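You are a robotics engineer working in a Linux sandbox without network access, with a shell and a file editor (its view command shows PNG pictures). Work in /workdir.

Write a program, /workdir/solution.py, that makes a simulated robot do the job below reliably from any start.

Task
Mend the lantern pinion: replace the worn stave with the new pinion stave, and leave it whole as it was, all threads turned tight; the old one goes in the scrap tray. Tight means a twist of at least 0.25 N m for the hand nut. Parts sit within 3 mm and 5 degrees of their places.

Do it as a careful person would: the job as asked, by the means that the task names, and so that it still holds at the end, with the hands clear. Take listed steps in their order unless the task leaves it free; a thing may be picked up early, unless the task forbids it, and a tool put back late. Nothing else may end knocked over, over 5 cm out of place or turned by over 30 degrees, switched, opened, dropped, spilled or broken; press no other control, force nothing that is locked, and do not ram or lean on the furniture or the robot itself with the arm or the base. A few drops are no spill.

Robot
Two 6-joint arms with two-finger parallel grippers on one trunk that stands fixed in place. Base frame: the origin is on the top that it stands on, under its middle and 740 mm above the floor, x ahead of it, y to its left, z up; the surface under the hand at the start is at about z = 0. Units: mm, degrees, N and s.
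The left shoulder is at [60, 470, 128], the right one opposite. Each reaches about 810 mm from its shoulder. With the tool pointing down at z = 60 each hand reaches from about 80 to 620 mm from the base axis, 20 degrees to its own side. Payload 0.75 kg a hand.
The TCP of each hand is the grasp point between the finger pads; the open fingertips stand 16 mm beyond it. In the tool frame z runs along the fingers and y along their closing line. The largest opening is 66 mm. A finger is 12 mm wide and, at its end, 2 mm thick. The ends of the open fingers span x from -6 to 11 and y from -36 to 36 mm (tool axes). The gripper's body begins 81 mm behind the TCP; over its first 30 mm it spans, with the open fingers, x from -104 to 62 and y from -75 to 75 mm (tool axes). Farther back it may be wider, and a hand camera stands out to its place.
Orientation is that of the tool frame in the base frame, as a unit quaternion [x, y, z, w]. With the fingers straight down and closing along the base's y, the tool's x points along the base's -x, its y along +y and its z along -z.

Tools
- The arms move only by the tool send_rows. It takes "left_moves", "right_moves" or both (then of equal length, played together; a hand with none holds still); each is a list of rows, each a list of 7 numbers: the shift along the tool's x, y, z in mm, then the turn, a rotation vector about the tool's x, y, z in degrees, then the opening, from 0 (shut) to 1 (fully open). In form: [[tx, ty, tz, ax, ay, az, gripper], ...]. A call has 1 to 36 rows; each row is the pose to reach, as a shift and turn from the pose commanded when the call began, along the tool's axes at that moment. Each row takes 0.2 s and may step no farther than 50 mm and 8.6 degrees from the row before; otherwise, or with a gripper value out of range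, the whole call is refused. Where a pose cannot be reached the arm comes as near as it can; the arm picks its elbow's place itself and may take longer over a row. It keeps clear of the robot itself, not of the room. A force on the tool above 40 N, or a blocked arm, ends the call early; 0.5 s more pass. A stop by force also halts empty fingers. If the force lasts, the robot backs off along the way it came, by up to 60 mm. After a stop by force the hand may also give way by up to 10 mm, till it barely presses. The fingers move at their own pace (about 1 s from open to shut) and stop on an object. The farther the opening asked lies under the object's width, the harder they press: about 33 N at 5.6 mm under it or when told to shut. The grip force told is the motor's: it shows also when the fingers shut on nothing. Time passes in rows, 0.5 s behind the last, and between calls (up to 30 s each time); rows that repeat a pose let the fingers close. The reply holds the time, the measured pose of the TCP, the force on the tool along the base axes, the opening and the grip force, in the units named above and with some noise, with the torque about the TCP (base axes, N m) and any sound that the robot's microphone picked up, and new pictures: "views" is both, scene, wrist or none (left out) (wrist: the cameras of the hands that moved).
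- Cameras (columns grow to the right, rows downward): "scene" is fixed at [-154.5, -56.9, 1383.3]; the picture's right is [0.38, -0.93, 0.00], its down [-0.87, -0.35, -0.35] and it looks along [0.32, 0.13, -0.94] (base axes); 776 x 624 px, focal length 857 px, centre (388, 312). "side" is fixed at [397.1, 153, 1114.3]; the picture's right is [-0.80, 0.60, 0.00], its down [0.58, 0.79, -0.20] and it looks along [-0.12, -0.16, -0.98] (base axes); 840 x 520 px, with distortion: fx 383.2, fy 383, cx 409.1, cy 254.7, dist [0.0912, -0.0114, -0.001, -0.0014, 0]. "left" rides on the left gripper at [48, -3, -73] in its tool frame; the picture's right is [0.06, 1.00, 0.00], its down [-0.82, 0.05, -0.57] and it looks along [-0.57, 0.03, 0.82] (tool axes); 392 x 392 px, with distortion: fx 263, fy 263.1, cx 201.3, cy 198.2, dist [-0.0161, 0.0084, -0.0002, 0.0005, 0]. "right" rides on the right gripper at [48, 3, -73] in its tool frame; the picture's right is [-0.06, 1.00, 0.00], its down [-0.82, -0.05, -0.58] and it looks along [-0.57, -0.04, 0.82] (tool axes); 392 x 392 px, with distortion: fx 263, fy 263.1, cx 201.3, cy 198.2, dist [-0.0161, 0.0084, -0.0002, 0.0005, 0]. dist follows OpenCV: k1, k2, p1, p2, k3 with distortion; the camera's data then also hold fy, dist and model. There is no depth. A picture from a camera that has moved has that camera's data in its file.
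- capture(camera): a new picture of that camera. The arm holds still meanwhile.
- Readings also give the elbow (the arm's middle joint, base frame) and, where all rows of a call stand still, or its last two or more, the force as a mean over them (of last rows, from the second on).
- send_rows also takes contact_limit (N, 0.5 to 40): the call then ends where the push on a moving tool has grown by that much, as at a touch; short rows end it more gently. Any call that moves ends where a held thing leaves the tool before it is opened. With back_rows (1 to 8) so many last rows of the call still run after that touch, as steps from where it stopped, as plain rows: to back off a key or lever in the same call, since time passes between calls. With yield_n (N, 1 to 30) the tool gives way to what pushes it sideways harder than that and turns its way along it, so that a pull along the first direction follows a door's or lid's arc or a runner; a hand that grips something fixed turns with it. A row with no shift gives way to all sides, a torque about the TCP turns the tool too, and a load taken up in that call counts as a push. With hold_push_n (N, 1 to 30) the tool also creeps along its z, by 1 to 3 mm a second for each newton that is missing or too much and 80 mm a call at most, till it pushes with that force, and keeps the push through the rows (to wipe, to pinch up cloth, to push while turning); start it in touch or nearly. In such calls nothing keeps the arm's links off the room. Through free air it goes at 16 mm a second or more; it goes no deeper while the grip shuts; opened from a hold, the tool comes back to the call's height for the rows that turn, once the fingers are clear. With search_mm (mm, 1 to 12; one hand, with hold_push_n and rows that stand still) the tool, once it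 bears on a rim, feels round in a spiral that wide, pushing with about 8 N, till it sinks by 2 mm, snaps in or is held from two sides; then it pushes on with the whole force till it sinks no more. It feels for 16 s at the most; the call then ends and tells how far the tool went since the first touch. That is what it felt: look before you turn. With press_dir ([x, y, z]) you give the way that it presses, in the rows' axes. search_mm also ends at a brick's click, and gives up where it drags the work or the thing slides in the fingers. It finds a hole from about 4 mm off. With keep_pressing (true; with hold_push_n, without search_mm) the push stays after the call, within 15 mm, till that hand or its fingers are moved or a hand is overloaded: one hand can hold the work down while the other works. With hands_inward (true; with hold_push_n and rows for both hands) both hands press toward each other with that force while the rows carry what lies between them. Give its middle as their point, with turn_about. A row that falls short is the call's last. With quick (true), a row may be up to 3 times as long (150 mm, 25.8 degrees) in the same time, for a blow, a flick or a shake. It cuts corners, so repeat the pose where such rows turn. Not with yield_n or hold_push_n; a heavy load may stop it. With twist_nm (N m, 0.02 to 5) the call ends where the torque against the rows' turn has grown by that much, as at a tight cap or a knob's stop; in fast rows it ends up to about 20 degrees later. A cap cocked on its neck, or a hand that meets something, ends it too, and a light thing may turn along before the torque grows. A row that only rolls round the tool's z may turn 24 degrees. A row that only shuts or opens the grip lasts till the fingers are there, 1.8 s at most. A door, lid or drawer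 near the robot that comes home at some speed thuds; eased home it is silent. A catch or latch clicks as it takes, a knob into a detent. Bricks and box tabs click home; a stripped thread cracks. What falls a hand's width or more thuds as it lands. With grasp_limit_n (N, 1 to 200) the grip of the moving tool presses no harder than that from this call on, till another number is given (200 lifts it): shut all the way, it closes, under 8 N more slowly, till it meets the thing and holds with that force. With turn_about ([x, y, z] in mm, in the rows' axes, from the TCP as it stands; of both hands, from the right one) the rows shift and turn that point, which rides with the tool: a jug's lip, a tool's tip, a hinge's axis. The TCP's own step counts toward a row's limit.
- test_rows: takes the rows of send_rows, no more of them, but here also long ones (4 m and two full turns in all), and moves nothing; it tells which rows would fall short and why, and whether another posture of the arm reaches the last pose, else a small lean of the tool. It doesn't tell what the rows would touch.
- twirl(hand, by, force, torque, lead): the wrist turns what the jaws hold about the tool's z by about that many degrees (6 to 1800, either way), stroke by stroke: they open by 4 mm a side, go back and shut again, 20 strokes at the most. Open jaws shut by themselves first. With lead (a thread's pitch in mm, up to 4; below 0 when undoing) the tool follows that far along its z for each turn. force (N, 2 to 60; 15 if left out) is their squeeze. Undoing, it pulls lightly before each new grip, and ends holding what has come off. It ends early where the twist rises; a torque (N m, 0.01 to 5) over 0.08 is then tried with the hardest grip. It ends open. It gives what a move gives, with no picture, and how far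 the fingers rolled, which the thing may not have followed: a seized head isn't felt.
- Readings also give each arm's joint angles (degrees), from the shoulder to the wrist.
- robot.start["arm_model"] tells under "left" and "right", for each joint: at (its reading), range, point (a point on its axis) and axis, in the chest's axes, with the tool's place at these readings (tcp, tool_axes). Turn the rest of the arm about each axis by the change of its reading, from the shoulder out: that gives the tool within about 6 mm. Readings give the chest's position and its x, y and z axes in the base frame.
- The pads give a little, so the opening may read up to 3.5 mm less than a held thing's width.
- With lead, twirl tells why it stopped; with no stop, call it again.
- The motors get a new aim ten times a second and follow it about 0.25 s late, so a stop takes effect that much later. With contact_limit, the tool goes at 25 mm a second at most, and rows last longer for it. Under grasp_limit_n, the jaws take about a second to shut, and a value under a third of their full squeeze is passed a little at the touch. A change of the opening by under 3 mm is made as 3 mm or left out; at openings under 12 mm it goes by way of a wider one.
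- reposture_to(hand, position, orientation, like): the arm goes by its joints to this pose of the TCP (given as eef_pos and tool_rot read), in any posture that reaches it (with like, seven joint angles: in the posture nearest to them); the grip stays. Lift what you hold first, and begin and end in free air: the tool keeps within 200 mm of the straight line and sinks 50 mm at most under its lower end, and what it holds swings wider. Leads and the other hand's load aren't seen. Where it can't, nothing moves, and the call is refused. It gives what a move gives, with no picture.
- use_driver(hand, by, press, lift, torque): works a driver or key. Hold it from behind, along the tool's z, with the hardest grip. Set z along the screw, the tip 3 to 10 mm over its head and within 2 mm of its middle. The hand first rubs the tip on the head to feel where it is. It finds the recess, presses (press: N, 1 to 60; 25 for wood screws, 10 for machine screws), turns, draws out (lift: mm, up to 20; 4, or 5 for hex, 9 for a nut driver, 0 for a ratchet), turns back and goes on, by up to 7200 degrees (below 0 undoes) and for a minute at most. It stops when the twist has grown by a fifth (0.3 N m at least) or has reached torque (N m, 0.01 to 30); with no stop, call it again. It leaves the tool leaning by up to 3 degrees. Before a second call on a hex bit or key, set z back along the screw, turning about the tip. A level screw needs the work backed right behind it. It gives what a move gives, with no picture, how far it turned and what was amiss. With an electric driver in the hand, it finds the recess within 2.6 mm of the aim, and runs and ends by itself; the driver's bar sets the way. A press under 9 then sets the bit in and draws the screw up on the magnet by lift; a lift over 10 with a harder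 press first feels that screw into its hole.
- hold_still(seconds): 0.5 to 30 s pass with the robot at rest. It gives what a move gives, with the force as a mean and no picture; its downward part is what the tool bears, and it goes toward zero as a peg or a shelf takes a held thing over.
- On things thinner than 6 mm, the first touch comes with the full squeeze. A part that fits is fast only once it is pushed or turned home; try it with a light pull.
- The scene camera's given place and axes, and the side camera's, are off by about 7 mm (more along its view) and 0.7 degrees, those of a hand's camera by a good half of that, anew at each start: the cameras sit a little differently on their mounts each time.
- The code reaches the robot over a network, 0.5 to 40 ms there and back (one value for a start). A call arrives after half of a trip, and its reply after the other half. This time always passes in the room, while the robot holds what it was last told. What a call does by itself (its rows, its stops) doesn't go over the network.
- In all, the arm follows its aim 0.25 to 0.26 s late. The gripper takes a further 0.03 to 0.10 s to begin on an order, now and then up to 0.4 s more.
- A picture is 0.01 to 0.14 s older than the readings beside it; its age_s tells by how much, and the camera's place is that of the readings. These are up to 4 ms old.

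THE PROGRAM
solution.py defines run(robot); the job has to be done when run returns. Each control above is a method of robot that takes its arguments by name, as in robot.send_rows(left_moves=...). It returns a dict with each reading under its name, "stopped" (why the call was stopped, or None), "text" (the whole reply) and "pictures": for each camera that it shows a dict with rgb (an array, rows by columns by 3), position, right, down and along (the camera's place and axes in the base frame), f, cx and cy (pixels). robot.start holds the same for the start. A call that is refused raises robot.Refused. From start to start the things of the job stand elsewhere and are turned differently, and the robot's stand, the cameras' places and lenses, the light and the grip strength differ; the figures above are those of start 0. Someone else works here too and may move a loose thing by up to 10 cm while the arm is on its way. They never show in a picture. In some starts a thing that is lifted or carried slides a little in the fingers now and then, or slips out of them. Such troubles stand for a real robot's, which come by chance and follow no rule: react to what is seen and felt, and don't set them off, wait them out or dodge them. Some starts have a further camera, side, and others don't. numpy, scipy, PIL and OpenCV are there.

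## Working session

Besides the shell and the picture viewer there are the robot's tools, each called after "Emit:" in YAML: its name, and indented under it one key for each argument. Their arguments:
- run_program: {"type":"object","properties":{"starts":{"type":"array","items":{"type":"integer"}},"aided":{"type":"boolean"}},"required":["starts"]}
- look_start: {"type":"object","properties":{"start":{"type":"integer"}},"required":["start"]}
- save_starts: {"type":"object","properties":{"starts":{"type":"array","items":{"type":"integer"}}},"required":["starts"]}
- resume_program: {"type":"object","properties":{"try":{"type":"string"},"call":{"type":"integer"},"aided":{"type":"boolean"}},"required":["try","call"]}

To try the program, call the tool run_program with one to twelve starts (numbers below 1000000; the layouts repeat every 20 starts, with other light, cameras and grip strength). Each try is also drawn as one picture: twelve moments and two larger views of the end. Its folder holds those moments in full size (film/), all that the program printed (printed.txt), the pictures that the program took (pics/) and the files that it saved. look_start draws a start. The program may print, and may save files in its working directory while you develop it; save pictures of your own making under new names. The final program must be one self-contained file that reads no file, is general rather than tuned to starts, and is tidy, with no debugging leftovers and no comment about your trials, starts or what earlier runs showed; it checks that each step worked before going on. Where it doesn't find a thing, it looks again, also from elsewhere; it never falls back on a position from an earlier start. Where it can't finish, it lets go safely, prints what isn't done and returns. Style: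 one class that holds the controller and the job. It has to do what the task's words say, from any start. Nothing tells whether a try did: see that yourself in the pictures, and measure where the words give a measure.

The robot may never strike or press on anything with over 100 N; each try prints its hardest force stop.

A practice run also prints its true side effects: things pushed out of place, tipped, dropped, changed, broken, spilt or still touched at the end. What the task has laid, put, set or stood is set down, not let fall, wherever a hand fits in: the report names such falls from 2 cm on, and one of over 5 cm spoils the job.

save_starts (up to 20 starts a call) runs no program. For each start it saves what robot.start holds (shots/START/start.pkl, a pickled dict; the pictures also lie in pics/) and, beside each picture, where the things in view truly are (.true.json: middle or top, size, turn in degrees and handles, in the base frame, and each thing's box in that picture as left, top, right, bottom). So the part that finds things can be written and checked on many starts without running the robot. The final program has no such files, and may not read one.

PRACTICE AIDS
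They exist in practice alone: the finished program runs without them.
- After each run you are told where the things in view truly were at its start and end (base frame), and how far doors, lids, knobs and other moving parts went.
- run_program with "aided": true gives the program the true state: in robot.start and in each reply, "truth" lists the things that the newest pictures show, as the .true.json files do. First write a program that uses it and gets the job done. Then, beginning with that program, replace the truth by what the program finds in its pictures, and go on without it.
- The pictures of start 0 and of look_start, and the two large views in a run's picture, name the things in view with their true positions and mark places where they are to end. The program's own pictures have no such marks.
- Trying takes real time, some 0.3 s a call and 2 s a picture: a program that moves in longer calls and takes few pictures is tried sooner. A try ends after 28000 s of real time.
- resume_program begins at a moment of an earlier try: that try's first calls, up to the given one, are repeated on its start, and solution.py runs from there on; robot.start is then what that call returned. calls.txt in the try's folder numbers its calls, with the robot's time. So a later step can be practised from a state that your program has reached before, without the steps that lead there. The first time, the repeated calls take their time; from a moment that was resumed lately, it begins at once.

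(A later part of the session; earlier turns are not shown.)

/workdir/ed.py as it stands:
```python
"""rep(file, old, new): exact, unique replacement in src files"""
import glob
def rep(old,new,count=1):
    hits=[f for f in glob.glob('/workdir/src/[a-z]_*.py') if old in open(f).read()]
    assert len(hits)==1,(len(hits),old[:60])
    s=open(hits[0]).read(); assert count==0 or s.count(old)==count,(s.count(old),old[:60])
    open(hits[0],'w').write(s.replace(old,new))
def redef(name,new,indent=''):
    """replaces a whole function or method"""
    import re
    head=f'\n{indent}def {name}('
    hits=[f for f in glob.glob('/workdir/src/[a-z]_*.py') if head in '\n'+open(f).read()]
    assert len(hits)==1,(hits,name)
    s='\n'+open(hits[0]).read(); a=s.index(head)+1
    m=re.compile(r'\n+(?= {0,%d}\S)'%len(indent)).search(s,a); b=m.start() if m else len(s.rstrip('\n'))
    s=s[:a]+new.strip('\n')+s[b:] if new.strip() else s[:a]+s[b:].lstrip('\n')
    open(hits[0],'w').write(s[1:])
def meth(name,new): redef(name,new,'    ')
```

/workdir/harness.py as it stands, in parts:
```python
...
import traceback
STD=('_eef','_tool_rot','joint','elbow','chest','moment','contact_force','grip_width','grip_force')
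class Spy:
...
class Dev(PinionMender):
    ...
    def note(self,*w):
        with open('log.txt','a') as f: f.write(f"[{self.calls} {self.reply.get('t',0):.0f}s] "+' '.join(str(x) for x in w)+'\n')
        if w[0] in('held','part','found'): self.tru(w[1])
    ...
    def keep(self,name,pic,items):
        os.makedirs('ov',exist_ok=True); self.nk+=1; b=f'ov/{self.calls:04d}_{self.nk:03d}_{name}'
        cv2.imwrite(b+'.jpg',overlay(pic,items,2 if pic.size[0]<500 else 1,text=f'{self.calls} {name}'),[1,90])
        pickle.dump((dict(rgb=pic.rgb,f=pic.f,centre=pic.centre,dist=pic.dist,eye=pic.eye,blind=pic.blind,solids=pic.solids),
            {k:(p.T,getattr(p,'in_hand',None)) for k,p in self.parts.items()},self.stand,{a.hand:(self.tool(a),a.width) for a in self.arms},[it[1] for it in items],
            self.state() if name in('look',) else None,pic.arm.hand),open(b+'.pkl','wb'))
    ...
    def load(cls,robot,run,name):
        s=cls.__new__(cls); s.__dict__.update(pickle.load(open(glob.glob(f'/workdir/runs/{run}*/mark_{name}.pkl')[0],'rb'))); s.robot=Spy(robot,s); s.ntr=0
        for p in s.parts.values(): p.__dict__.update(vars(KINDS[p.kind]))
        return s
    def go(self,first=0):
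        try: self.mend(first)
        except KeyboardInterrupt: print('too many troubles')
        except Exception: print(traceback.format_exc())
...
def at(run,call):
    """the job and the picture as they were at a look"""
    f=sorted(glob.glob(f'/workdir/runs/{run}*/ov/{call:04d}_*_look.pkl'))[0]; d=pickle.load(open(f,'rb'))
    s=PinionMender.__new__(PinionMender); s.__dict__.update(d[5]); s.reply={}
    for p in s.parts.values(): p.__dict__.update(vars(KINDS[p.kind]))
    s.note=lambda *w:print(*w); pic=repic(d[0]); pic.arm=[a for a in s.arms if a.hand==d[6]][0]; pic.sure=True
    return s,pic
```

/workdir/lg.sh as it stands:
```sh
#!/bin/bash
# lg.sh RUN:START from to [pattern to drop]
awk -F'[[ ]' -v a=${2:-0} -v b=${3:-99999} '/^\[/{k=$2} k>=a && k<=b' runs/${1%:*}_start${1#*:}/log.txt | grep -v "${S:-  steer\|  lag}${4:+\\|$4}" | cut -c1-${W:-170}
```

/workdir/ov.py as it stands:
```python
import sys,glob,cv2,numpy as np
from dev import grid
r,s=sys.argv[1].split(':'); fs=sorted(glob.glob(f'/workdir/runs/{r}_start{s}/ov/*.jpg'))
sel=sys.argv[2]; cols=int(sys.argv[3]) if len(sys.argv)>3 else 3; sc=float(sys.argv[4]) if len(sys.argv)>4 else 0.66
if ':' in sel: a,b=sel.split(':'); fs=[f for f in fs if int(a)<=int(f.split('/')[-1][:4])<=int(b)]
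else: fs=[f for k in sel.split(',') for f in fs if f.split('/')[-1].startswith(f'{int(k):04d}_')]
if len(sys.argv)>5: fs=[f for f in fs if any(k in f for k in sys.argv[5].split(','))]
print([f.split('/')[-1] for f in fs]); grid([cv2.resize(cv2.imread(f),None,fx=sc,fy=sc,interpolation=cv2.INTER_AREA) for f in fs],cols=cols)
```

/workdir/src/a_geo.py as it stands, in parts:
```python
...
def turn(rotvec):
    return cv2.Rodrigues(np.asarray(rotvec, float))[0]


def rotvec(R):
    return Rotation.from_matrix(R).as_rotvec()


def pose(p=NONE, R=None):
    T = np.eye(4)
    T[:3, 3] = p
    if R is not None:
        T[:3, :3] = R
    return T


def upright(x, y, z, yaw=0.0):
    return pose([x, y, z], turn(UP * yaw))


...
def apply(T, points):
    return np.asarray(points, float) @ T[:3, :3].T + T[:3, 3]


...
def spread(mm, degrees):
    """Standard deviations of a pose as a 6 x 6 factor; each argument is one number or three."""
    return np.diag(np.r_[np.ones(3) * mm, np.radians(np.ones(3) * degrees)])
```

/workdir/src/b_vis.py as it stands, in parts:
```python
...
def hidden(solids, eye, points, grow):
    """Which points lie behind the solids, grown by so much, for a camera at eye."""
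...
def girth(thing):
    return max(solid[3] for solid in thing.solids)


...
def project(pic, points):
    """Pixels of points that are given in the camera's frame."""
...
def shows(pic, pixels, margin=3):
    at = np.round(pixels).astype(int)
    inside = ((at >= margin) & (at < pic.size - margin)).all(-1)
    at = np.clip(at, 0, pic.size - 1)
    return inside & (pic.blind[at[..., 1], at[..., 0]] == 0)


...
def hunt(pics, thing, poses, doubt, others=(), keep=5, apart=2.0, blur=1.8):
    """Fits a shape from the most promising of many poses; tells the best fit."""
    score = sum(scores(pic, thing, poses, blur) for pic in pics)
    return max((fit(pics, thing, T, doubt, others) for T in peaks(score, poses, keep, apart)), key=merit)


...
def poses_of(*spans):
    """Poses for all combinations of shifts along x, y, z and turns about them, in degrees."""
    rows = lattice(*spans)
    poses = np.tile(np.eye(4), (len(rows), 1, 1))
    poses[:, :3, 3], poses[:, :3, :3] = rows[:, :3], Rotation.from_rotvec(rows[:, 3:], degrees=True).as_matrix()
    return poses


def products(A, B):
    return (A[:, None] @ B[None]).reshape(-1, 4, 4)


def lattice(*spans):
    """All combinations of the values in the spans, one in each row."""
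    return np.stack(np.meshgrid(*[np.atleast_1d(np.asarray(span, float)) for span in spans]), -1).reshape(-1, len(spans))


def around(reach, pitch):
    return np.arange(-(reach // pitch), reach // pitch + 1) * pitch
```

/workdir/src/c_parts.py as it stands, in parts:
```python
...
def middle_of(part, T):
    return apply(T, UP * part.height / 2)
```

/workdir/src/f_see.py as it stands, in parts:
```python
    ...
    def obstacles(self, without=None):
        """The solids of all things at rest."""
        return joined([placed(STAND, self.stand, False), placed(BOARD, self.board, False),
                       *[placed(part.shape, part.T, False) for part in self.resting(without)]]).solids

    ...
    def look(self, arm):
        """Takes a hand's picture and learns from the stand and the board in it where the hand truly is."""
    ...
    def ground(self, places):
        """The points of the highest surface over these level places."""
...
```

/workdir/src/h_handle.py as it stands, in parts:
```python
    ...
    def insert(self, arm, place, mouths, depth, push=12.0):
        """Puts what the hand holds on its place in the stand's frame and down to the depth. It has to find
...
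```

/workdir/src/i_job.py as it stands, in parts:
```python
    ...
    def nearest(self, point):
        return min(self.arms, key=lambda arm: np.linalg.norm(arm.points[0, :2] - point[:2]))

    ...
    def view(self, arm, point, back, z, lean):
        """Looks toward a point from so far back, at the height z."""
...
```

```bash
cd /workdir; cat > /tmp/e.py <<'EOF'
import sys; sys.path.insert(0,'/workdir')
from ed import *
redef('rests','''
def rests(part):
    """The poses in which a part can lie about a point of a level surface, in all turns that differ."""
    flat = poses_of(0, 0, 0, 0, 0, np.arange(0, part.period or 1, 6 if part.period > 90 else 12))
    on_side = pose([-part.height / 2, 0, girth(part.shape)], turn([0, np.pi / 2, 0]))
    over = flat @ pose(UP * part.height, turn([np.pi, 0, 0]))
    return {"cap": np.concatenate([flat, over, poses_of(0, 0, 0, 0, 0, np.arange(0, 360, 24)) @ on_side]),
            "nut": np.concatenate([flat, over]), "disc": np.concatenate([flat, over]),
            "stave": poses_of(0, 0, 0, 0, 0, np.arange(0, 180, 6)) @ on_side}.get(part.kind, flat)
''')
meth('spy','''
    def seats(self, part):
        """The poses that a part can have in the pinion and in the holders."""
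        if part.kind in STACK:
            heights = np.arange(part.seat, SHAFT_TOP + 1, 1.5)
            return [(self.stand @ poses_of(0, 0, heights, 0, 0, np.arange(0, part.period or 1, 6)), True)]
        if part.kind == "stave":
            sockets = [] if self.socket is None else [(self.stand @ poses_of(*self.socket, 0, 0, 0), True)]
            return sockets + [(self.board @ np.array([pose(hole) for hole in HOLDER_HOLES]), False)]
        return []

    def spy(self, pic, part):
        """Looks for a part all over a hand's picture; tells whether it is there."""
        places = self.ground(pic.eye[:2, 3] + lattice(around(420, 4), around(420, 4)))
        pixels = project(pic, apply(inv(pic.eye), places + UP * 8))
        places = places[shows(pic, pixels, 8) & ~hidden(self.obstacles(), pic.eye[:3, 3], places + UP * 8, 2.0)
                        & (np.linalg.norm(places - pic.eye[:3, 3], axis=1) < 480)]
        lying = products(np.array([pose(place) for place in places]), rests(part))
        for poses, mounted in [*self.seats(part), (lying, False)]:
            doubt = spread(2.5, 4.0) if poses is lying else spread(1.0, 1.0)
            found = hunt([pic], part.shape, poses, doubt, self.obstacles(), keep=8, apart=6.0, blur=2.2)
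            self.note("spy", part.name, mounted, found.good, found.seen, found.T[:3, 2:].T.round(1))  # DEV
            self.keep("spy", pic, [(part.shape, found.T, self.obstacles())])  # DEV
            if found.good >= 16 and found.share > 0.7:
                part.mounted, part.T = mounted, found.start
                if poses is lying:
                    spin = rotvec(found.T[:3, :3] @ found.start[:3, :3].T)[2]
                    part.T = upright(0, 0, 0, spin) @ part.T
                    part.T[:3, 3] += middle_of(part, found.T) - middle_of(part, part.T)
                self.note("found", part.name, mounted, part.T[:3, 2:].T.round(1))  # DEV
                return True
        return False
''')
meth('find','''
    def find(self, part):
        """Looks for a part all over the board, beginning where it was last."""
        points = apply(self.board, lattice([-30, 130], [-330, -110, 110, 330], 0))
        for point in [part.last, *sorted(points, key=lambda point: np.linalg.norm(point - part.last))]:
            for arm in sorted(self.arms, key=lambda arm: arm is not self.nearest(point)):
                reach = np.linalg.norm(arm.points[0, :2] - point[:2])
                if reach < 680 and self.spy(self.view(arm, point, min(140, reach - 190), 250, 8 if reach > 330 else -10), part):
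                    return
        raise Trouble(f"the {part.name} is nowhere to be seen")
''')
EOF
python3 /tmp/e.py; sed -i "s/'grip_width','grip_force')/'grip_width','grip_force','mean force')/" harness.py; cat > solution.py <<'EOF'
import sys; sys.path.insert(0,'/workdir')
from harness import *
def run(robot):
    Dev(robot).go()
EOF
cat > /tmp/a.py <<'EOF'
import sys; sys.path.insert(0,'/workdir')
from harness import *
s,pic=at('019_start10/',18) if 0 else (None,None)
import harness
f=glob.glob('/workdir/runs/019_start10/ov/0018*look.pkl'); print(f)
s,pic=at('019_start10',18); t=time.time(); print(s.spy(pic,s.parts['new stave']),time.time()-t)
s,pic=at('019_start10',20); t=time.time(); print(s.spy(pic,s.parts['scrap tray']),time.time()-t)
for n in ('thread cap','hand nut','washer'):
    p=s.parts[n]; T=p.T; p.T=None; t=time.time(); print(s.spy(pic,p),time.time()-t); p.T=T
EOF
sed -i "s#runs/{run}\*/#runs/{run}/#g" harness.py; python3 /tmp/a.py
```

```text
['/workdir/runs/019_start10/ov/0018_009_look.pkl']
spy new stave False 50 53 [[  -0.    -0.     1. ]
 [ 301.6 -301.7   11.9]]
found new stave False [[   0.     0.     1. ]
 [ 301.4 -301.7   12. ]]
True 0.6421728134155273
spy scrap tray False 98 106 [[  0.   -0.    1. ]
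 [260.1 173.3   9.7]]
found scrap tray False [[  0.    0.    1. ]
 [260.1 173.2   9.7]]
True 24.789477586746216
spy thread cap True 26 26 [[  0.    0.    1. ]
 [291.3 -96.  197.3]]
found thread cap True [[  0.    0.    1. ]
 [291.2 -96.6 199. ]]
True 0.5459480285644531
spy hand nut True 66 95 [[  0.    0.    1. ]
 [291.5 -96.2 178. ]]
spy hand nut False 68 120 [[ -0.1   0.    1. ]
 [281.2 -58.8 150.3]]
False 5.042196750640869
spy washer True 56 60 [[ -0.   -0.    1. ]
 [291.3 -96.7 167.5]]
found washer True [[  0.    0.    1. ]
 [291.2 -96.6 168. ]]
True 0.6084592342376709
```

Emit:
run_program:
  starts: [2,10,13,19]
  aided: true

```text
start 2: the program ran to its end; ended at 1150 s after 1003 calls; force stops 0; side effects: none; picture: runs/020_start2/film.png
truly, at the start (base frame, mm): pinion stave middle [300.0, -245.0, 55.0], turned -90.0 degrees; pinion stave middle [290.0, -81.0, 104.0], turned -90.0 degrees; pinion stave middle [326.0, -61.0, 104.0], turned -90.0 degrees; pinion stave middle [326.0, -20.0, 104.0], turned -90.0 degrees; pinion stave middle [290.0, 1.0, 104.0], turned -90.0 degrees; pinion stave middle [254.0, -20.0, 104.0], turned -90.0 degrees; top disc middle [290.0, -40.0, 151.0], turned -90.0 degrees; thick washer middle [290.0, -40.0, 172.0], turned -90.0 degrees; hand nut middle [290.0, -40.0, 185.0], turned -90.0 degrees; thread cap middle [290.0, -40.0, 206.0], turned -90.0 degrees; worn stave middle [254.0, -61.0, 104.0], turned -90.0 degrees; scrap tray top [260.0, 230.0, 16.0], turned -90.0 degrees; pinion stand middle [290.0, -40.0, 109.0], turned -90.0 degrees; pinion repair board middle [345.0, -40.0, 12.0], turned -90.0 degrees; scrap tray middle [260.0, 230.0, 28.0], turned -90.0 degrees
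truly, at the end (base frame, mm): pinion stave middle [254.0, -61.0, 104.0], turned -74.0 degrees; pinion stave middle [290.0, -81.0, 104.0], turned -90.0 degrees; pinion stave middle [325.0, -60.0, 104.0], turned -89.0 degrees; pinion stave middle [325.0, -19.0, 104.0], turned -89.0 degrees; pinion stave middle [289.0, 1.0, 104.0], turned -90.0 degrees; pinion stave middle [254.0, -20.0, 104.0], turned -90.0 degrees; top disc middle [290.0, -40.0, 151.0], turned -89.0 degrees; thick washer middle [289.0, -41.0, 172.0], turned -100.0 degrees; hand nut middle [290.0, -40.0, 185.0], turned 142.0 degrees; thread cap middle [290.0, -40.0, 206.0], turned -98.0 degrees; worn stave middle [263.0, 231.0, 24.0], turned 0.0 degrees; scrap tray top [260.0, 230.0, 16.0], turned -90.0 degrees; scrap tray middle [260.0, 230.0, 28.0], turned -90.0 degrees
The pinion is mended.

start 10: the program ran to its end; ended at 556 s after 429 calls; force stops 0; side effects: none; picture: runs/020_start10/film.png
truly, at the start (base frame, mm): pinion stave middle [300.0, -295.0, 55.0], turned -90.0 degrees; pinion stave middle [290.0, -131.0, 104.0], turned -90.0 degrees; pinion stave middle [326.0, -111.0, 104.0], turned -90.0 degrees; pinion stave middle [326.0, -70.0, 104.0], turned -90.0 degrees; pinion stave middle [290.0, -49.0, 104.0], turned -90.0 degrees; pinion stave middle [254.0, -70.0, 104.0], turned -90.0 degrees; top disc middle [290.0, -90.0, 151.0], turned -90.0 degrees; thick washer middle [290.0, -90.0, 172.0], turned -90.0 degrees; hand nut middle [290.0, -90.0, 185.0], turned -90.0 degrees; thread cap middle [290.0, -90.0, 206.0], turned -90.0 degrees; worn stave middle [254.0, -111.0, 104.0], turned -90.0 degrees; scrap tray top [260.0, 180.0, 16.0], turned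 -90.0 degrees; pinion stand middle [290.0, -90.0, 109.0], turned -90.0 degrees; pinion repair board middle [345.0, -90.0, 12.0], turned -90.0 degrees; scrap tray middle [260.0, 180.0, 28.0], turned -90.0 degrees
truly, at the end (base frame, mm): pinion stave middle [300.0, -295.0, 55.0], turned -90.0 degrees; pinion stave middle [290.0, -132.0, 104.0], turned -90.0 degrees; pinion stave middle [325.0, -111.0, 104.0], turned -90.0 degrees; pinion stave middle [325.0, -70.0, 104.0], turned -90.0 degrees; pinion stave middle [290.0, -50.0, 104.0], turned -90.0 degrees; pinion stave middle [254.0, -70.0, 104.0], turned -93.0 degrees; top disc middle [444.0, -176.0, 29.0], turned -121.0 degrees; thick washer middle [468.0, -358.0, 16.0], turned -143.0 degrees; hand nut middle [222.0, -224.0, 21.0], turned 175.0 degrees; thread cap middle [457.0, -288.0, 22.0], turned -133.0 degrees; worn stave middle [257.0, 179.0, 25.0], turned -14.0 degrees; scrap tray top [260.0, 180.0, 16.0], turned -90.0 degrees; scrap tray middle [260.0, 180.0, 28.0], turned -90.0 degrees
Trouble: the left hand finds no free way
  at call 388
Trouble: the worn stave isn't in the tray
  at call 421
Trouble: the left hand finds no room
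  at call 423
Trouble: the left hand finds no room
  at call 425
Trouble: the left hand finds no room
  at call 427
Stopped, as the left hand finds no room. Not done: scrapping the worn stave; putting in the new stave; putting in the top disc; putting in the washer; putting in the hand nut; tightening the hand nut; putting on the thread cap.

start 13: the program ran to its end; ended at 655 s after 524 calls; force stops 0; side effects: none; picture: runs/020_start13/film.png
truly, at the start (base frame, mm): pinion stave middle [300.0, -145.0, 55.0], turned -90.0 degrees; pinion stave middle [290.0, 19.0, 104.0], turned -90.0 degrees; pinion stave middle [326.0, 39.0, 104.0], turned -90.0 degrees; pinion stave middle [326.0, 80.0, 104.0], turned -90.0 degrees; pinion stave middle [290.0, 101.0, 104.0], turned -90.0 degrees; pinion stave middle [254.0, 80.0, 104.0], turned -90.0 degrees; top disc middle [290.0, 60.0, 151.0], turned -90.0 degrees; thick washer middle [290.0, 60.0, 172.0], turned -90.0 degrees; hand nut middle [290.0, 60.0, 185.0], turned -90.0 degrees; thread cap middle [290.0, 60.0, 206.0], turned -90.0 degrees; worn stave middle [254.0, 39.0, 104.0], turned -90.0 degrees; scrap tray top [260.0, 330.0, 16.0], turned -90.0 degrees; scrap tray middle [260.0, 330.0, 28.0], turned -90.0 degrees; pinion stand middle [290.0, 60.0, 109.0], turned -90.0 degrees; pinion repair board middle [345.0, 60.0, 12.0], turned -90.0 degrees
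truly, at the end (base frame, mm): pinion stave middle [253.0, 43.0, 104.0], turned -75.0 degrees; pinion stave middle [288.0, 22.0, 104.0], turned -90.0 degrees; pinion stave middle [324.0, 42.0, 104.0], turned -90.0 degrees; pinion stave middle [324.0, 83.0, 104.0], turned -90.0 degrees; pinion stave middle [288.0, 104.0, 104.0], turned -90.0 degrees; pinion stave middle [253.0, 83.0, 104.0], turned -90.0 degrees; top disc middle [423.0, 221.0, 29.0], turned -58.0 degrees; thick washer middle [468.0, 329.0, 16.0], turned -42.0 degrees; hand nut middle [454.0, 109.0, 21.0], turned -164.0 degrees; thread cap middle [216.0, 198.0, 22.0], turned -84.0 degrees; worn stave middle [256.0, 329.0, 25.0], turned 180.0 degrees; scrap tray top [260.0, 330.0, 16.0], turned -90.0 degrees; scrap tray middle [260.0, 330.0, 28.0], turned -90.0 degrees; pinion leaflet middle [635.0, 332.0, 133.0], turned -90.0 degrees
Trouble: the left hand finds no room
  at call 522
Trouble: the left hand finds no room
  at call 522
Trouble: the left hand finds no room
  at call 522
Trouble: the left hand finds no room
  at call 522
Trouble: the left hand finds no room
  at call 522
Stopped, as the left hand finds no room. Not done: putting in the top disc; putting in the washer; putting in the hand nut; tightening the hand nut; putting on the thread cap.

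start 19: the program ran to its end; ended at 666 s after 499 calls; force stops 0; side effects: none; picture: runs/020_start19/film.png
truly, at the start (base frame, mm): pinion stave middle [300.0, -195.0, 55.0], turned -90.0 degrees; pinion stave middle [290.0, -31.0, 104.0], turned -90.0 degrees; pinion stave middle [326.0, -11.0, 104.0], turned -90.0 degrees; pinion stave middle [326.0, 30.0, 104.0], turned -90.0 degrees; pinion stave middle [290.0, 51.0, 104.0], turned -90.0 degrees; pinion stave middle [254.0, 30.0, 104.0], turned -90.0 degrees; top disc middle [290.0, 10.0, 151.0], turned -90.0 degrees; thick washer middle [290.0, 10.0, 172.0], turned -90.0 degrees; hand nut middle [290.0, 10.0, 185.0], turned -90.0 degrees; thread cap middle [290.0, 10.0, 206.0], turned -90.0 degrees; worn stave middle [254.0, -11.0, 104.0], turned -90.0 degrees; scrap tray top [260.0, 280.0, 16.0], turned -90.0 degrees; pinion stand middle [290.0, 10.0, 109.0], turned -90.0 degrees; scrap tray middle [260.0, 280.0, 28.0], turned -90.0 degrees; pinion repair board middle [345.0, 10.0, 12.0], turned -90.0 degrees
truly, at the end (base frame, mm): pinion stave middle [254.0, -8.0, 104.0], turned -78.0 degrees; pinion stave middle [289.0, -29.0, 104.0], turned -90.0 degrees; pinion stave middle [324.0, -9.0, 104.0], turned -90.0 degrees; pinion stave middle [325.0, 32.0, 104.0], turned -90.0 degrees; pinion stave middle [289.0, 53.0, 104.0], turned -90.0 degrees; pinion stave middle [254.0, 32.0, 104.0], turned -90.0 degrees; top disc middle [414.0, 209.0, 29.0], turned -14.0 degrees; thick washer middle [427.0, 88.0, 16.0], turned -24.0 degrees; hand nut middle [385.0, 235.0, 37.0], turned -123.0 degrees; thread cap middle [227.0, 147.0, 22.0], turned -86.0 degrees; worn stave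 middle [258.0, 278.0, 25.0], turned 0.0 degrees; scrap tray top [260.0, 280.0, 16.0], turned -90.0 degrees; scrap tray middle [260.0, 280.0, 28.0], turned -90.0 degrees; pinion leaflet middle [635.0, 284.0, 133.0], turned -90.0 degrees
Trouble: the hand nut has left the fingers
  at call 206
Trouble: the left hand finds no room
  at call 497
Trouble: the left hand finds no room
  at call 497
Trouble: the left hand finds no room
  at call 497
Trouble: the left hand finds no room
  at call 497
Trouble: the left hand finds no room
  at call 497
Stopped, as the left hand finds no room. Not done: putting in the top disc; putting in the washer; putting in the hand nut; tightening the hand nut; putting on the thread cap.
```

```bash
cd /workdir; W=170 ./lg.sh 020:19 165 235 ; S=xx ./lg.sh 020:19 190 207 | tail -22; grep -h "SAID" runs/020_*/log.txt | cut -c1-220; python3 ov.py 020:19 200:212 4 0.6
```

```text
[166 259s] stroke -11.2 z 185.21 w 33.9 M [ 0.8   0.12 -0.1 ] [ 12.6 -25.1  16.6]
[167 262s] stroke -288.8 z 186.62 w 33.9 M [ 0.02 -0.52 -0.08] [-3.5  6.6  0.9]
[170 268s] look right 349 367 moved [ 0.   -0.06  0.03] strain 0.5
[171 269s] look left 134 161 moved [ 0.03  0.06 -0.05] strain 0.3
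[171 269s] part hand nut 72 107 [-0.   0.1  0. ] [ 0.  -0.1  0.8] [290.3  10.1 186.6]
      true [289.0, 11.0, 195.0] yaw -144.0 tilt 0
[173 272s] stroke -11.6 z 186.7 w 33.9 M [-0.19 -0.25 -0.13] [-4.8  7.6 -0.7]
[174 276s] stroke -288.3 z 187.0 w 33.9 M [-0.36 -0.13 -0.02] [-5.7 10.7 -1.3]
[179 280s] chosen left [290.  10. 208.] yaw -84 lean 14 cost room ease [ 1.   8.  32.4]
[179 280s] route left [290.  10. 253.] (0, 1) [0. 0. 0.] [13. 33.]
[181 289s] look left 276 288 moved [-0.02  0.01 -0.  ] strain 0.5
[181 289s] part hand nut 82 109 [-0.2 -0.5  0.3] [ 0.  -0.  -0.9] [290.   10.6 187.3]
      true [289.0, 12.0, 195.0] yaw 155.0 tilt 0
[186 293s] look left 270 285 moved [-0.    0.01 -0.07] strain 0.2
[186 293s] part hand nut 77 108 [-0.1 -0.4 -0.5] [0.1 0.  0.4] [290.   10.4 186.9]
      true [289.0, 12.0, 195.0] yaw 155.0 tilt 0
[205 308s] look left 198 212 moved [0.03 0.13 0.05] strain 0.4
[205 308s] held hand nut (69, 85) (68, 86) False [-0.  -0.3  0. ] [-0.6  1.4  0.5] at [289.2  11.2 218.1] 1.3 -143.8
      true [288.0, 13.0, 227.0] yaw 156.0 tilt 1
[205 308s] chosen left [423. 100.  34.] yaw -46 lean 15 cost room ease [-1.7 12.  38.1]
[205 308s] route left [423. 100.  66.] (4, 10) [0. 0. 0.] [13. 26.]
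[206 308s] SAID send_rows {'views': 'none'} stopped in row 6 (left hand): the held thing left the tool; the commanded pose is now the measured one
[206 314s] TROUBLE the hand nut has left the fingers
[206 314s] MARK t1 call 206
[208 316s] route left [238. 185. 260.] (0, 1) [0. 0. 0.] [40. 40.]
[210 320s] look left 453 505 moved [-0.1   0.16 -0.22] strain 0.9
[210 320s] spy hand nut True 38 111 [[  0.    0.    1. ]
 [290.9  10.8 180.9]]
[210 320s] spy hand nut False 107 123 [[ -0.   -0.    1. ]
 [310.   43.3 148.9]]
[210 320s] found hand nut False [[  0.    0.    1. ]
 [309.9  43.2 148.9]]
      true [308.0, 46.0, 159.0] yaw 161.0 tilt 0
[210 320s] MARK 4 call 210
[210 320s] chosen left [290.  10. 187.] yaw -112 lean 14 cost room ease [ 2.4  8.  29.1]
[210 320s] route left [290.  10. 232.] (0, 1) [0. 0. 0.] [40. 28.]
[212 328s] look left 187 216 moved [-0.05  0.31  0.19] strain 0.9
[212 328s] part washer 60 74 [-0.2  0.2 -0.2] [-0.1  0.   0. ] [290.   10.3 167.8]
      true [289.0, 12.0, 172.0] yaw -88.0 tilt 0
[219 334s] look left 139 191 moved [-0.04 -0.11  0.15] strain 0.7
[219 334s] part washer 64 73 [-0.2  0.1 -0. ] [ 0.  0. -0.] [290.   10.2 167.8]
      true [289.0, 12.0, 172.0] yaw -88.0 tilt 0
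[191 297s]   steer [ 0.8  0.  -3.2] [-0.5 -0.5 -0.3] [ 12.5 -20.6   7.1] [-0.15  1.04 -0.52 -0.11  0.36  0.16]
[192 297s]   steer [ 0.7 -0.1 -2.5] [-0.4 -0.4 -0.3] [ 12.6 -22.6   8.7] [-0.1   0.97 -0.54 -0.14  0.43  0.19]
[193 298s]   steer [ 0.7  0.  -2.6] [-0.4 -0.4 -0.3] [  9.1 -17.2   5.5] [-0.06  0.94 -0.73 -0.14  0.62  0.21]
[194 299s]   steer [ 0.6 -0.1 -1.9] [-0.4 -0.4 -0.2] [ 11.7 -22.1   8.2] [-0.03  0.87 -0.71 -0.14  0.65  0.18]
[195 300s]   steer [ 0.5  0.1 -0.8] [-0.4 -0.3 -0.1] [ 11.8 -21.6   7.9] [ 0.02  0.83 -0.62 -0.15  0.54  0.1 ]
[196 301s]   steer [ 0.  0. 31.] [0. 0. 0.] [ 2.1 -1.7 -1.2] [-0.04  0.7  -0.39 -0.14  0.27  0.  ]
[197 302s]   steer [ 0.2 -0.4 27.7] [-0.1  0.   0. ] [-0.4 -0.1 -6.1] [-0.03  0.62 -0.35 -0.18  0.36 -0.02]
[198 302s]   steer [ 0.6 -0.4 25.1] [-0.  -0.   0.1] [ -4.2   6.3 -11.2] [-0.03  0.51 -0.08 -0.08  0.18 -0.15]
[199 303s]   steer [ 0.1 -0.5 21.5] [0.1 0.  0.1] [ -5.2   7.6 -11.5] [-0.08  0.42 -0.03 -0.07  0.09 -0.21]
[200 304s]   steer [ 0.3 -0.4 18.2] [0.2 0.1 0.2] [-2.4  6.1 -9.7] [-0.02  0.3   0.1  -0.14 -0.01 -0.26]
[201 305s]   steer [ 0.4 -0.4 12.6] [0.3 0.2 0.2] [ -5.7  10.9 -12.1] [-0.02  0.17 -0.15 -0.1   0.22 -0.24]
[202 306s]   steer [ 1.  -1.3  9.8] [0.2 0.1 0.2] [ -6.6  12.3 -11.8] [ 0.    0.03  0.07 -0.13  0.28 -0.26]
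[203 306s]   steer [ 1.  -1.3  5.9] [0.3 0.2 0.2] [ -7.8  13.7 -11.2] [-0.   -0.25  0.36 -0.1   0.14 -0.3 ]
[204 307s]   steer [ 0.9 -0.9 -0. ] [0.6 0.3 0.1] [ -8.7  16.2 -11.8] [ 0.02 -0.53  0.28 -0.1   0.18 -0.18]
[205 308s] look left 198 212 moved [0.03 0.13 0.05] strain 0.4
[205 308s] held hand nut (69, 85) (68, 86) False [-0.  -0.3  0. ] [-0.6  1.4  0.5] at [289.2  11.2 218.1] 1.3 -143.8
      true [288.0, 13.0, 227.0] yaw 156.0 tilt 1
[205 308s] chosen left [423. 100.  34.] yaw -46 lean 15 cost room ease [-1.7 12.  38.1]
[205 308s] route left [423. 100.  66.] (4, 10) [0. 0. 0.] [13. 26.]
[206 308s] SAID send_rows {'views': 'none'} stopped in row 6 (left hand): the held thing left the tool; the commanded pose is now the measured one
[206 314s] TROUBLE the hand nut has left the fingers
[206 314s] MARK t1 call 206
[38 84s] SAID send_rows {'views': 'none'} heard: pop
[37 91s] SAID send_rows {'views': 'none'} heard: pop
[38 91s] SAID send_rows {'views': 'none'} heard: pop
[206 308s] SAID send_rows {'views': 'none'} stopped in row 6 (left hand): the held thing left the tool; the commanded pose is now the measured one
[39 85s] SAID send_rows {'views': 'none'} heard: pop
[874 1024s] SAID send_rows {'views': 'none', 'twist_nm': 0.12} stopped in row 5 (right hand): the torque grew by the amount asked; the commanded pose is now the measured one
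[990 1129s] SAID send_rows {'views': 'none'} heard: snap
['0205_063_look.jpg', '0205_064_held.jpg', '0210_065_look.jpg', '0210_066_spy.jpg', '0210_067_spy.jpg', '0212_068_look.jpg', '0212_069_part.jpg']
```

View /workdir/view/m.png

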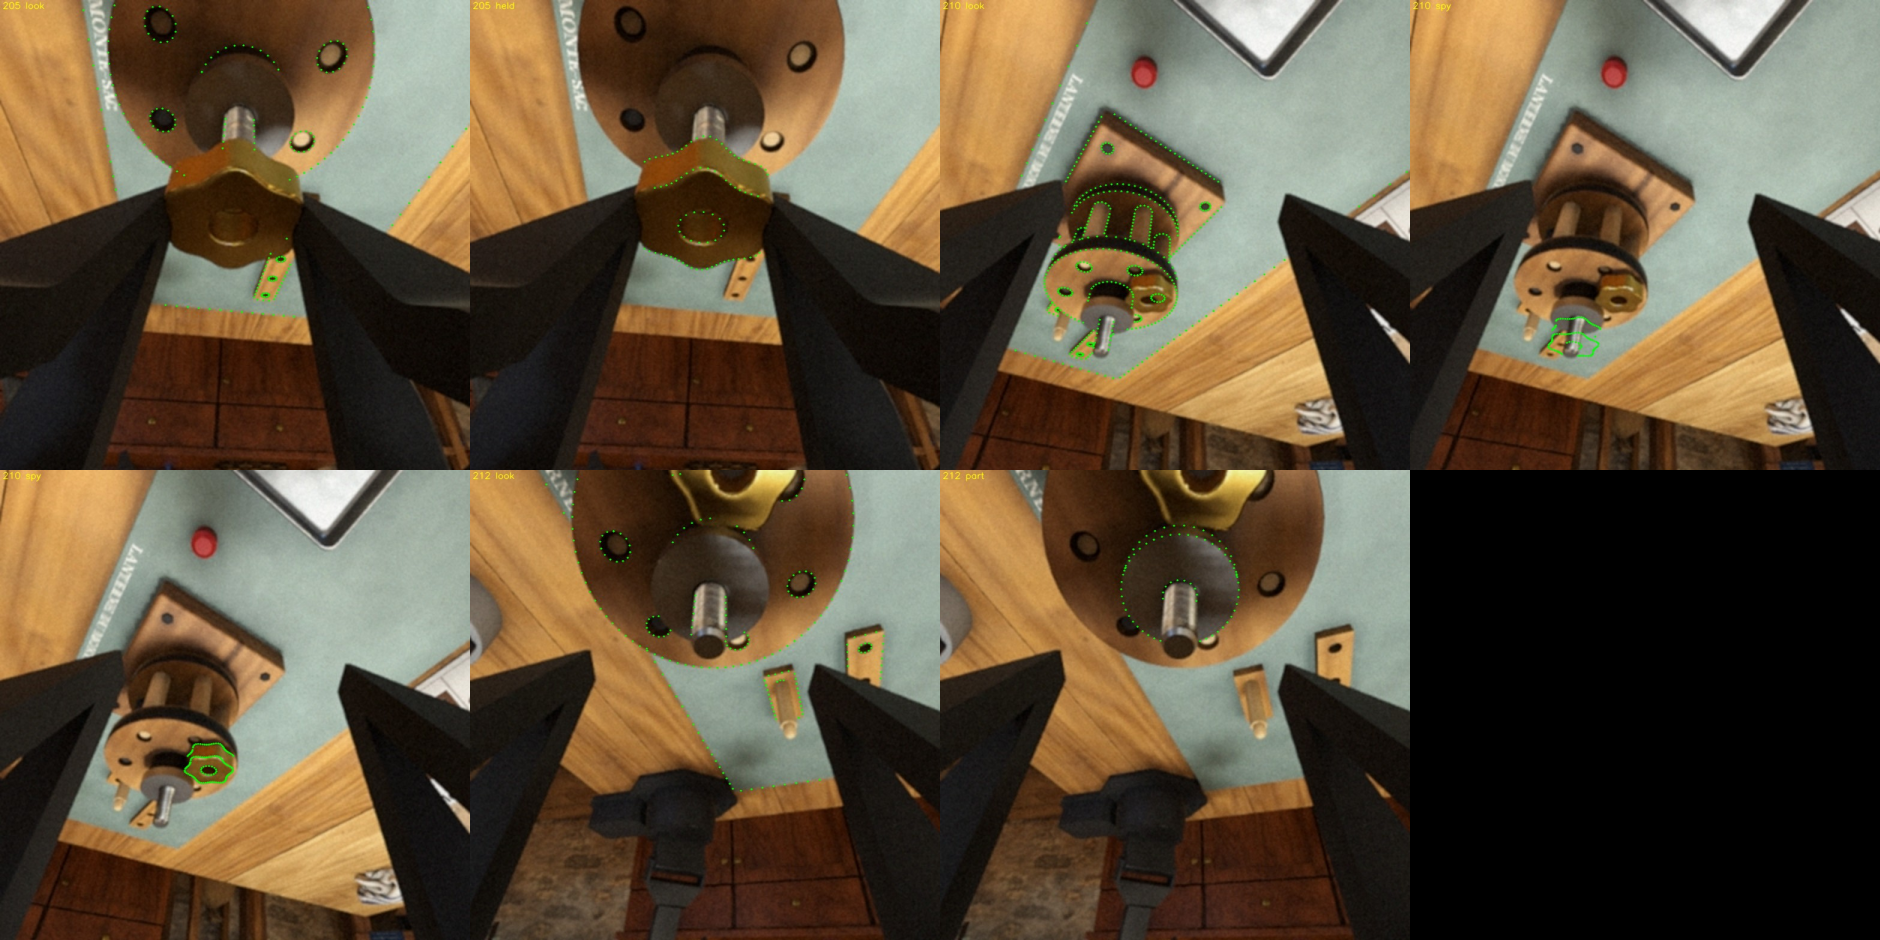

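```bash
cd /workdir && ls && wc -l src/*.py && cat dev.py harness.py ed.py lg.sh
```

```text
__pycache__
big.py
bundle.pkl
bundle.py
bundle2.py
calib_model.py
caltest.py
chk.py
dev.py
ed.py
edit1.py
err.pkl
err1.py
err2.py
exp.py
fing1.py
fing2.py
fing3.py
harness.py
kin.py
lagfit.py
lg.sh
montage.py
old
ov.py
pics
plot.py
probe4.py
runs
shapefit.py
shots
sid.py
sid2.py
sid3.py
sid4.py
sid5.py
solution.py
src
start0
t1.py
t2.py
t3.py
t4.py
t5.py
t6.py
t7.py
t8.py
t9.py
view
   85 src/a_geo.py
  381 src/b_vis.py
  170 src/c_parts.py
  203 src/d_arm.py
  161 src/e_robot.py
  177 src/f_see.py
  111 src/g_plan.py
  196 src/h_handle.py
  222 src/i_job.py
 1706 total
import sys,pickle,glob,json,time,os
_src='\n\n'.join(open(_f).read().strip('\n')+'\n' for _f in sorted(glob.glob('/workdir/src/[a-z]_*.py')))
_p=f'/tmp/built_{abs(hash(_src))%10**8}.py'; open(_p,'w').write(_src); exec(compile(_src,_p,'exec'))
np.set_printoptions(precision=2,suppress=True,linewidth=200)
def overlay(pic,items,scale=2.5,crop=None,text=None,blind=False):
    rgb=pic.rgb.copy()
    if blind: rgb[pic.blind>0,2]=np.maximum(rgb[pic.blind>0,2],110)
    im=cv2.resize(rgb,None,fx=scale,fy=scale,interpolation=cv2.INTER_CUBIC)[:,:,::-1].copy()
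    cols=[(0,255,0),(255,0,255),(255,255,0),(0,255,255),(0,0,255)]
    for k,it in enumerate(items):
        idx,pts,px,nr=lay(pic,it[0],it[1],it[2] if len(it)>2 else ())
        for p in px: cv2.circle(im,tuple(np.round(((p+0.5)*scale-0.5)*16).astype(int)),int(16*1.1),cols[k%5],-1,cv2.LINE_AA,4)
    if crop is not None:
        a=[int(c*scale) for c in crop]; im=im[max(a[1],0):a[3],max(a[0],0):a[2]].copy()
    if text: cv2.putText(im,text,(4,14),0,0.5,(0,255,255),1,cv2.LINE_AA)
    return im
def grid(ims,out='/workdir/view/m.png',cols=3):
    h=max(i.shape[0] for i in ims); w=max(i.shape[1] for i in ims); rows=(len(ims)+cols-1)//cols
    W=np.zeros((rows*h,cols*w,3),np.uint8)
    for k,i in enumerate(ims): W[(k//cols)*h:(k//cols)*h+i.shape[0],(k%cols)*w:(k%cols)*w+i.shape[1]]=i
    cv2.imwrite(out,W)
def stand_true(i):
    t=json.load(open(f'/workdir/shots/{i%20}/pics/000_scene.true.json'))
    c=[x for x in t['things'] if x['name']=='top disc'][0]['centre']; return upright(c[0],c[1],0)
"""dev harness: logging, overlays, checkpoints"""
from dev import *
import traceback
STD=('_eef','_tool_rot','joint','elbow','chest','moment','contact_force','grip_width','grip_force','mean force')
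class Spy:
    def __init__(s,robot,job): s.r=robot; s.job=job; s.start=robot.start; s.Refused=robot.Refused
    def __getattr__(s,n):
        def f(**a):
            j=s.job; j.calls+=1; r=getattr(s.r,n)(**a)
            if r.get('truth') and r.get('pictures'):
                j.truth=r['truth']
                with open('truth.txt','a') as f: f.write(f"[{j.calls}] "+'; '.join(f"{t['name']} {t['centre']} {t.get('yaw')} {t.get('tilt')}" for t in r['truth'] if 'centre' in t)+'\n')
            odd=[l for l in r['text'].split('\n') if not any(x in l for x in STD) and not l.startswith('t:') and l.strip()]
            if odd and n!='capture' and (r.get('stopped') or not r.get('pictures') or 'heard' in r['text']):
                j.note('SAID',n,{k:v for k,v in a.items() if 'moves' not in k},' | '.join(odd))
            with open('raw.pkl','ab') as f: pickle.dump((j.calls,n,a,{k:v for k,v in r.items() if k not in('pictures','truth')},{x.hand:x.command for x in j.arms}),f)
            return r
        return f
class Dev(PinionMender):
    calls=0; nk=0; ntr=0; most=8
    def __init__(self,robot): super().__init__(Spy(robot,self))
    def note(self,*w):
        with open('log.txt','a') as f: f.write(f"[{self.calls} {self.reply.get('t',0):.0f}s] "+' '.join(str(x) for x in w)+'\n')
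        if w[0] in('held','part','found'): self.tru(w[1])
    def trouble(self,t):
        self.note('TROUBLE',t); self.ntr+=1; print('  at call',self.calls); self.mark(f't{self.ntr}')
        if self.ntr>=self.most: raise KeyboardInterrupt
    def tru(self,name):
        p=self.parts.get(name); tn={'washer':'thick washer','new stave':'pinion stave'}.get(name,name)
        c=[t for t in getattr(self,'truth',[]) if t['name']==tn and 'centre' in t]
        T=p.T if p.T is not None else next((self.tool(a)@p.in_hand for a in self.arms if a.held is p),None)
        if c and T is not None:
            m=apply(T,UP*p.height/2); t=min(c,key=lambda t:np.linalg.norm(m-t['centre']))
            with open('log.txt','a') as f: f.write(f"      true {t['centre']} yaw {t.get('yaw')} tilt {t.get('tilt')}\n")
    def keep(self,name,pic,items):
        os.makedirs('ov',exist_ok=True); self.nk+=1; b=f'ov/{self.calls:04d}_{self.nk:03d}_{name}'
        cv2.imwrite(b+'.jpg',overlay(pic,items,2 if pic.size[0]<500 else 1,text=f'{self.calls} {name}'),[1,90])
        pickle.dump((dict(rgb=pic.rgb,f=pic.f,centre=pic.centre,dist=pic.dist,eye=pic.eye,blind=pic.blind,solids=pic.solids),
            {k:(p.T,getattr(p,'in_hand',None)) for k,p in self.parts.items()},self.stand,{a.hand:(self.tool(a),a.width) for a in self.arms},[it[1] for it in items],
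            self.state() if name in('look',) else None,pic.arm.hand),open(b+'.pkl','wb'))
    def state(self): return {k:v for k,v in self.__dict__.items() if k not in('robot','reply')}
    def mark(self,name):
        d={k:v for k,v in self.__dict__.items() if k!='robot'}
        pickle.dump(d,open(f'mark_{name}.pkl','wb')); self.note('MARK',name,'call',self.calls)
    @classmethod
    def load(cls,robot,run,name):
        s=cls.__new__(cls); s.__dict__.update(pickle.load(open(glob.glob(f'/workdir/runs/{run}/mark_{name}.pkl')[0],'rb'))); s.robot=Spy(robot,s); s.ntr=0
        for p in s.parts.values(): p.__dict__.update(vars(KINDS[p.kind]))
        return s
    def go(self,first=0):
        try: self.mend(first)
        except KeyboardInterrupt: print('too many troubles')
        except Exception: print(traceback.format_exc())
def repic(d):
    pic=picture(dict(rgb=d['rgb'],f=d['f'][0],fy=d['f'][1],cx=d['centre'][0]+.5,cy=d['centre'][1]+.5,dist=d['dist'],position=d['eye'][:3,3],right=d['eye'][:3,0],down=d['eye'][:3,1],along=d['eye'][:3,2]))
    pic.blind=d['blind']; pic.solids=d.get('solids',[]); return pic
def at(run,call):
    """the job and the picture as they were at a look"""
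    f=sorted(glob.glob(f'/workdir/runs/{run}/ov/{call:04d}_*_look.pkl'))[0]; d=pickle.load(open(f,'rb'))
    s=PinionMender.__new__(PinionMender); s.__dict__.update(d[5]); s.reply={}
    for p in s.parts.values(): p.__dict__.update(vars(KINDS[p.kind]))
    s.note=lambda *w:print(*w); pic=repic(d[0]); pic.arm=[a for a in s.arms if a.hand==d[6]][0]; pic.sure=True
    return s,pic
"""rep(file, old, new): exact, unique replacement in src files"""
import glob
def rep(old,new,count=1):
    hits=[f for f in glob.glob('/workdir/src/[a-z]_*.py') if old in open(f).read()]
    assert len(hits)==1,(len(hits),old[:60])
    s=open(hits[0]).read(); assert count==0 or s.count(old)==count,(s.count(old),old[:60])
    open(hits[0],'w').write(s.replace(old,new))
def redef(name,new,indent=''):
    """replaces a whole function or method"""
    import re
    head=f'\n{indent}def {name}('
    hits=[f for f in glob.glob('/workdir/src/[a-z]_*.py') if head in '\n'+open(f).read()]
    assert len(hits)==1,(hits,name)
    s='\n'+open(hits[0]).read(); a=s.index(head)+1
    m=re.compile(r'\n+(?= {0,%d}\S)'%len(indent)).search(s,a); b=m.start() if m else len(s.rstrip('\n'))
    s=s[:a]+new.strip('\n')+s[b:] if new.strip() else s[:a]+s[b:].lstrip('\n')
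    open(hits[0],'w').write(s[1:])
def meth(name,new): redef(name,new,'    ')
#!/bin/bash
# lg.sh RUN:START from to [pattern to drop]
awk -F'[[ ]' -v a=${2:-0} -v b=${3:-99999} '/^\[/{k=$2} k>=a && k<=b' runs/${1%:*}_start${1#*:}/log.txt | grep -v "${S:-  steer\|  lag}${4:+\\|$4}" | cut -c1-${W:-170}
```

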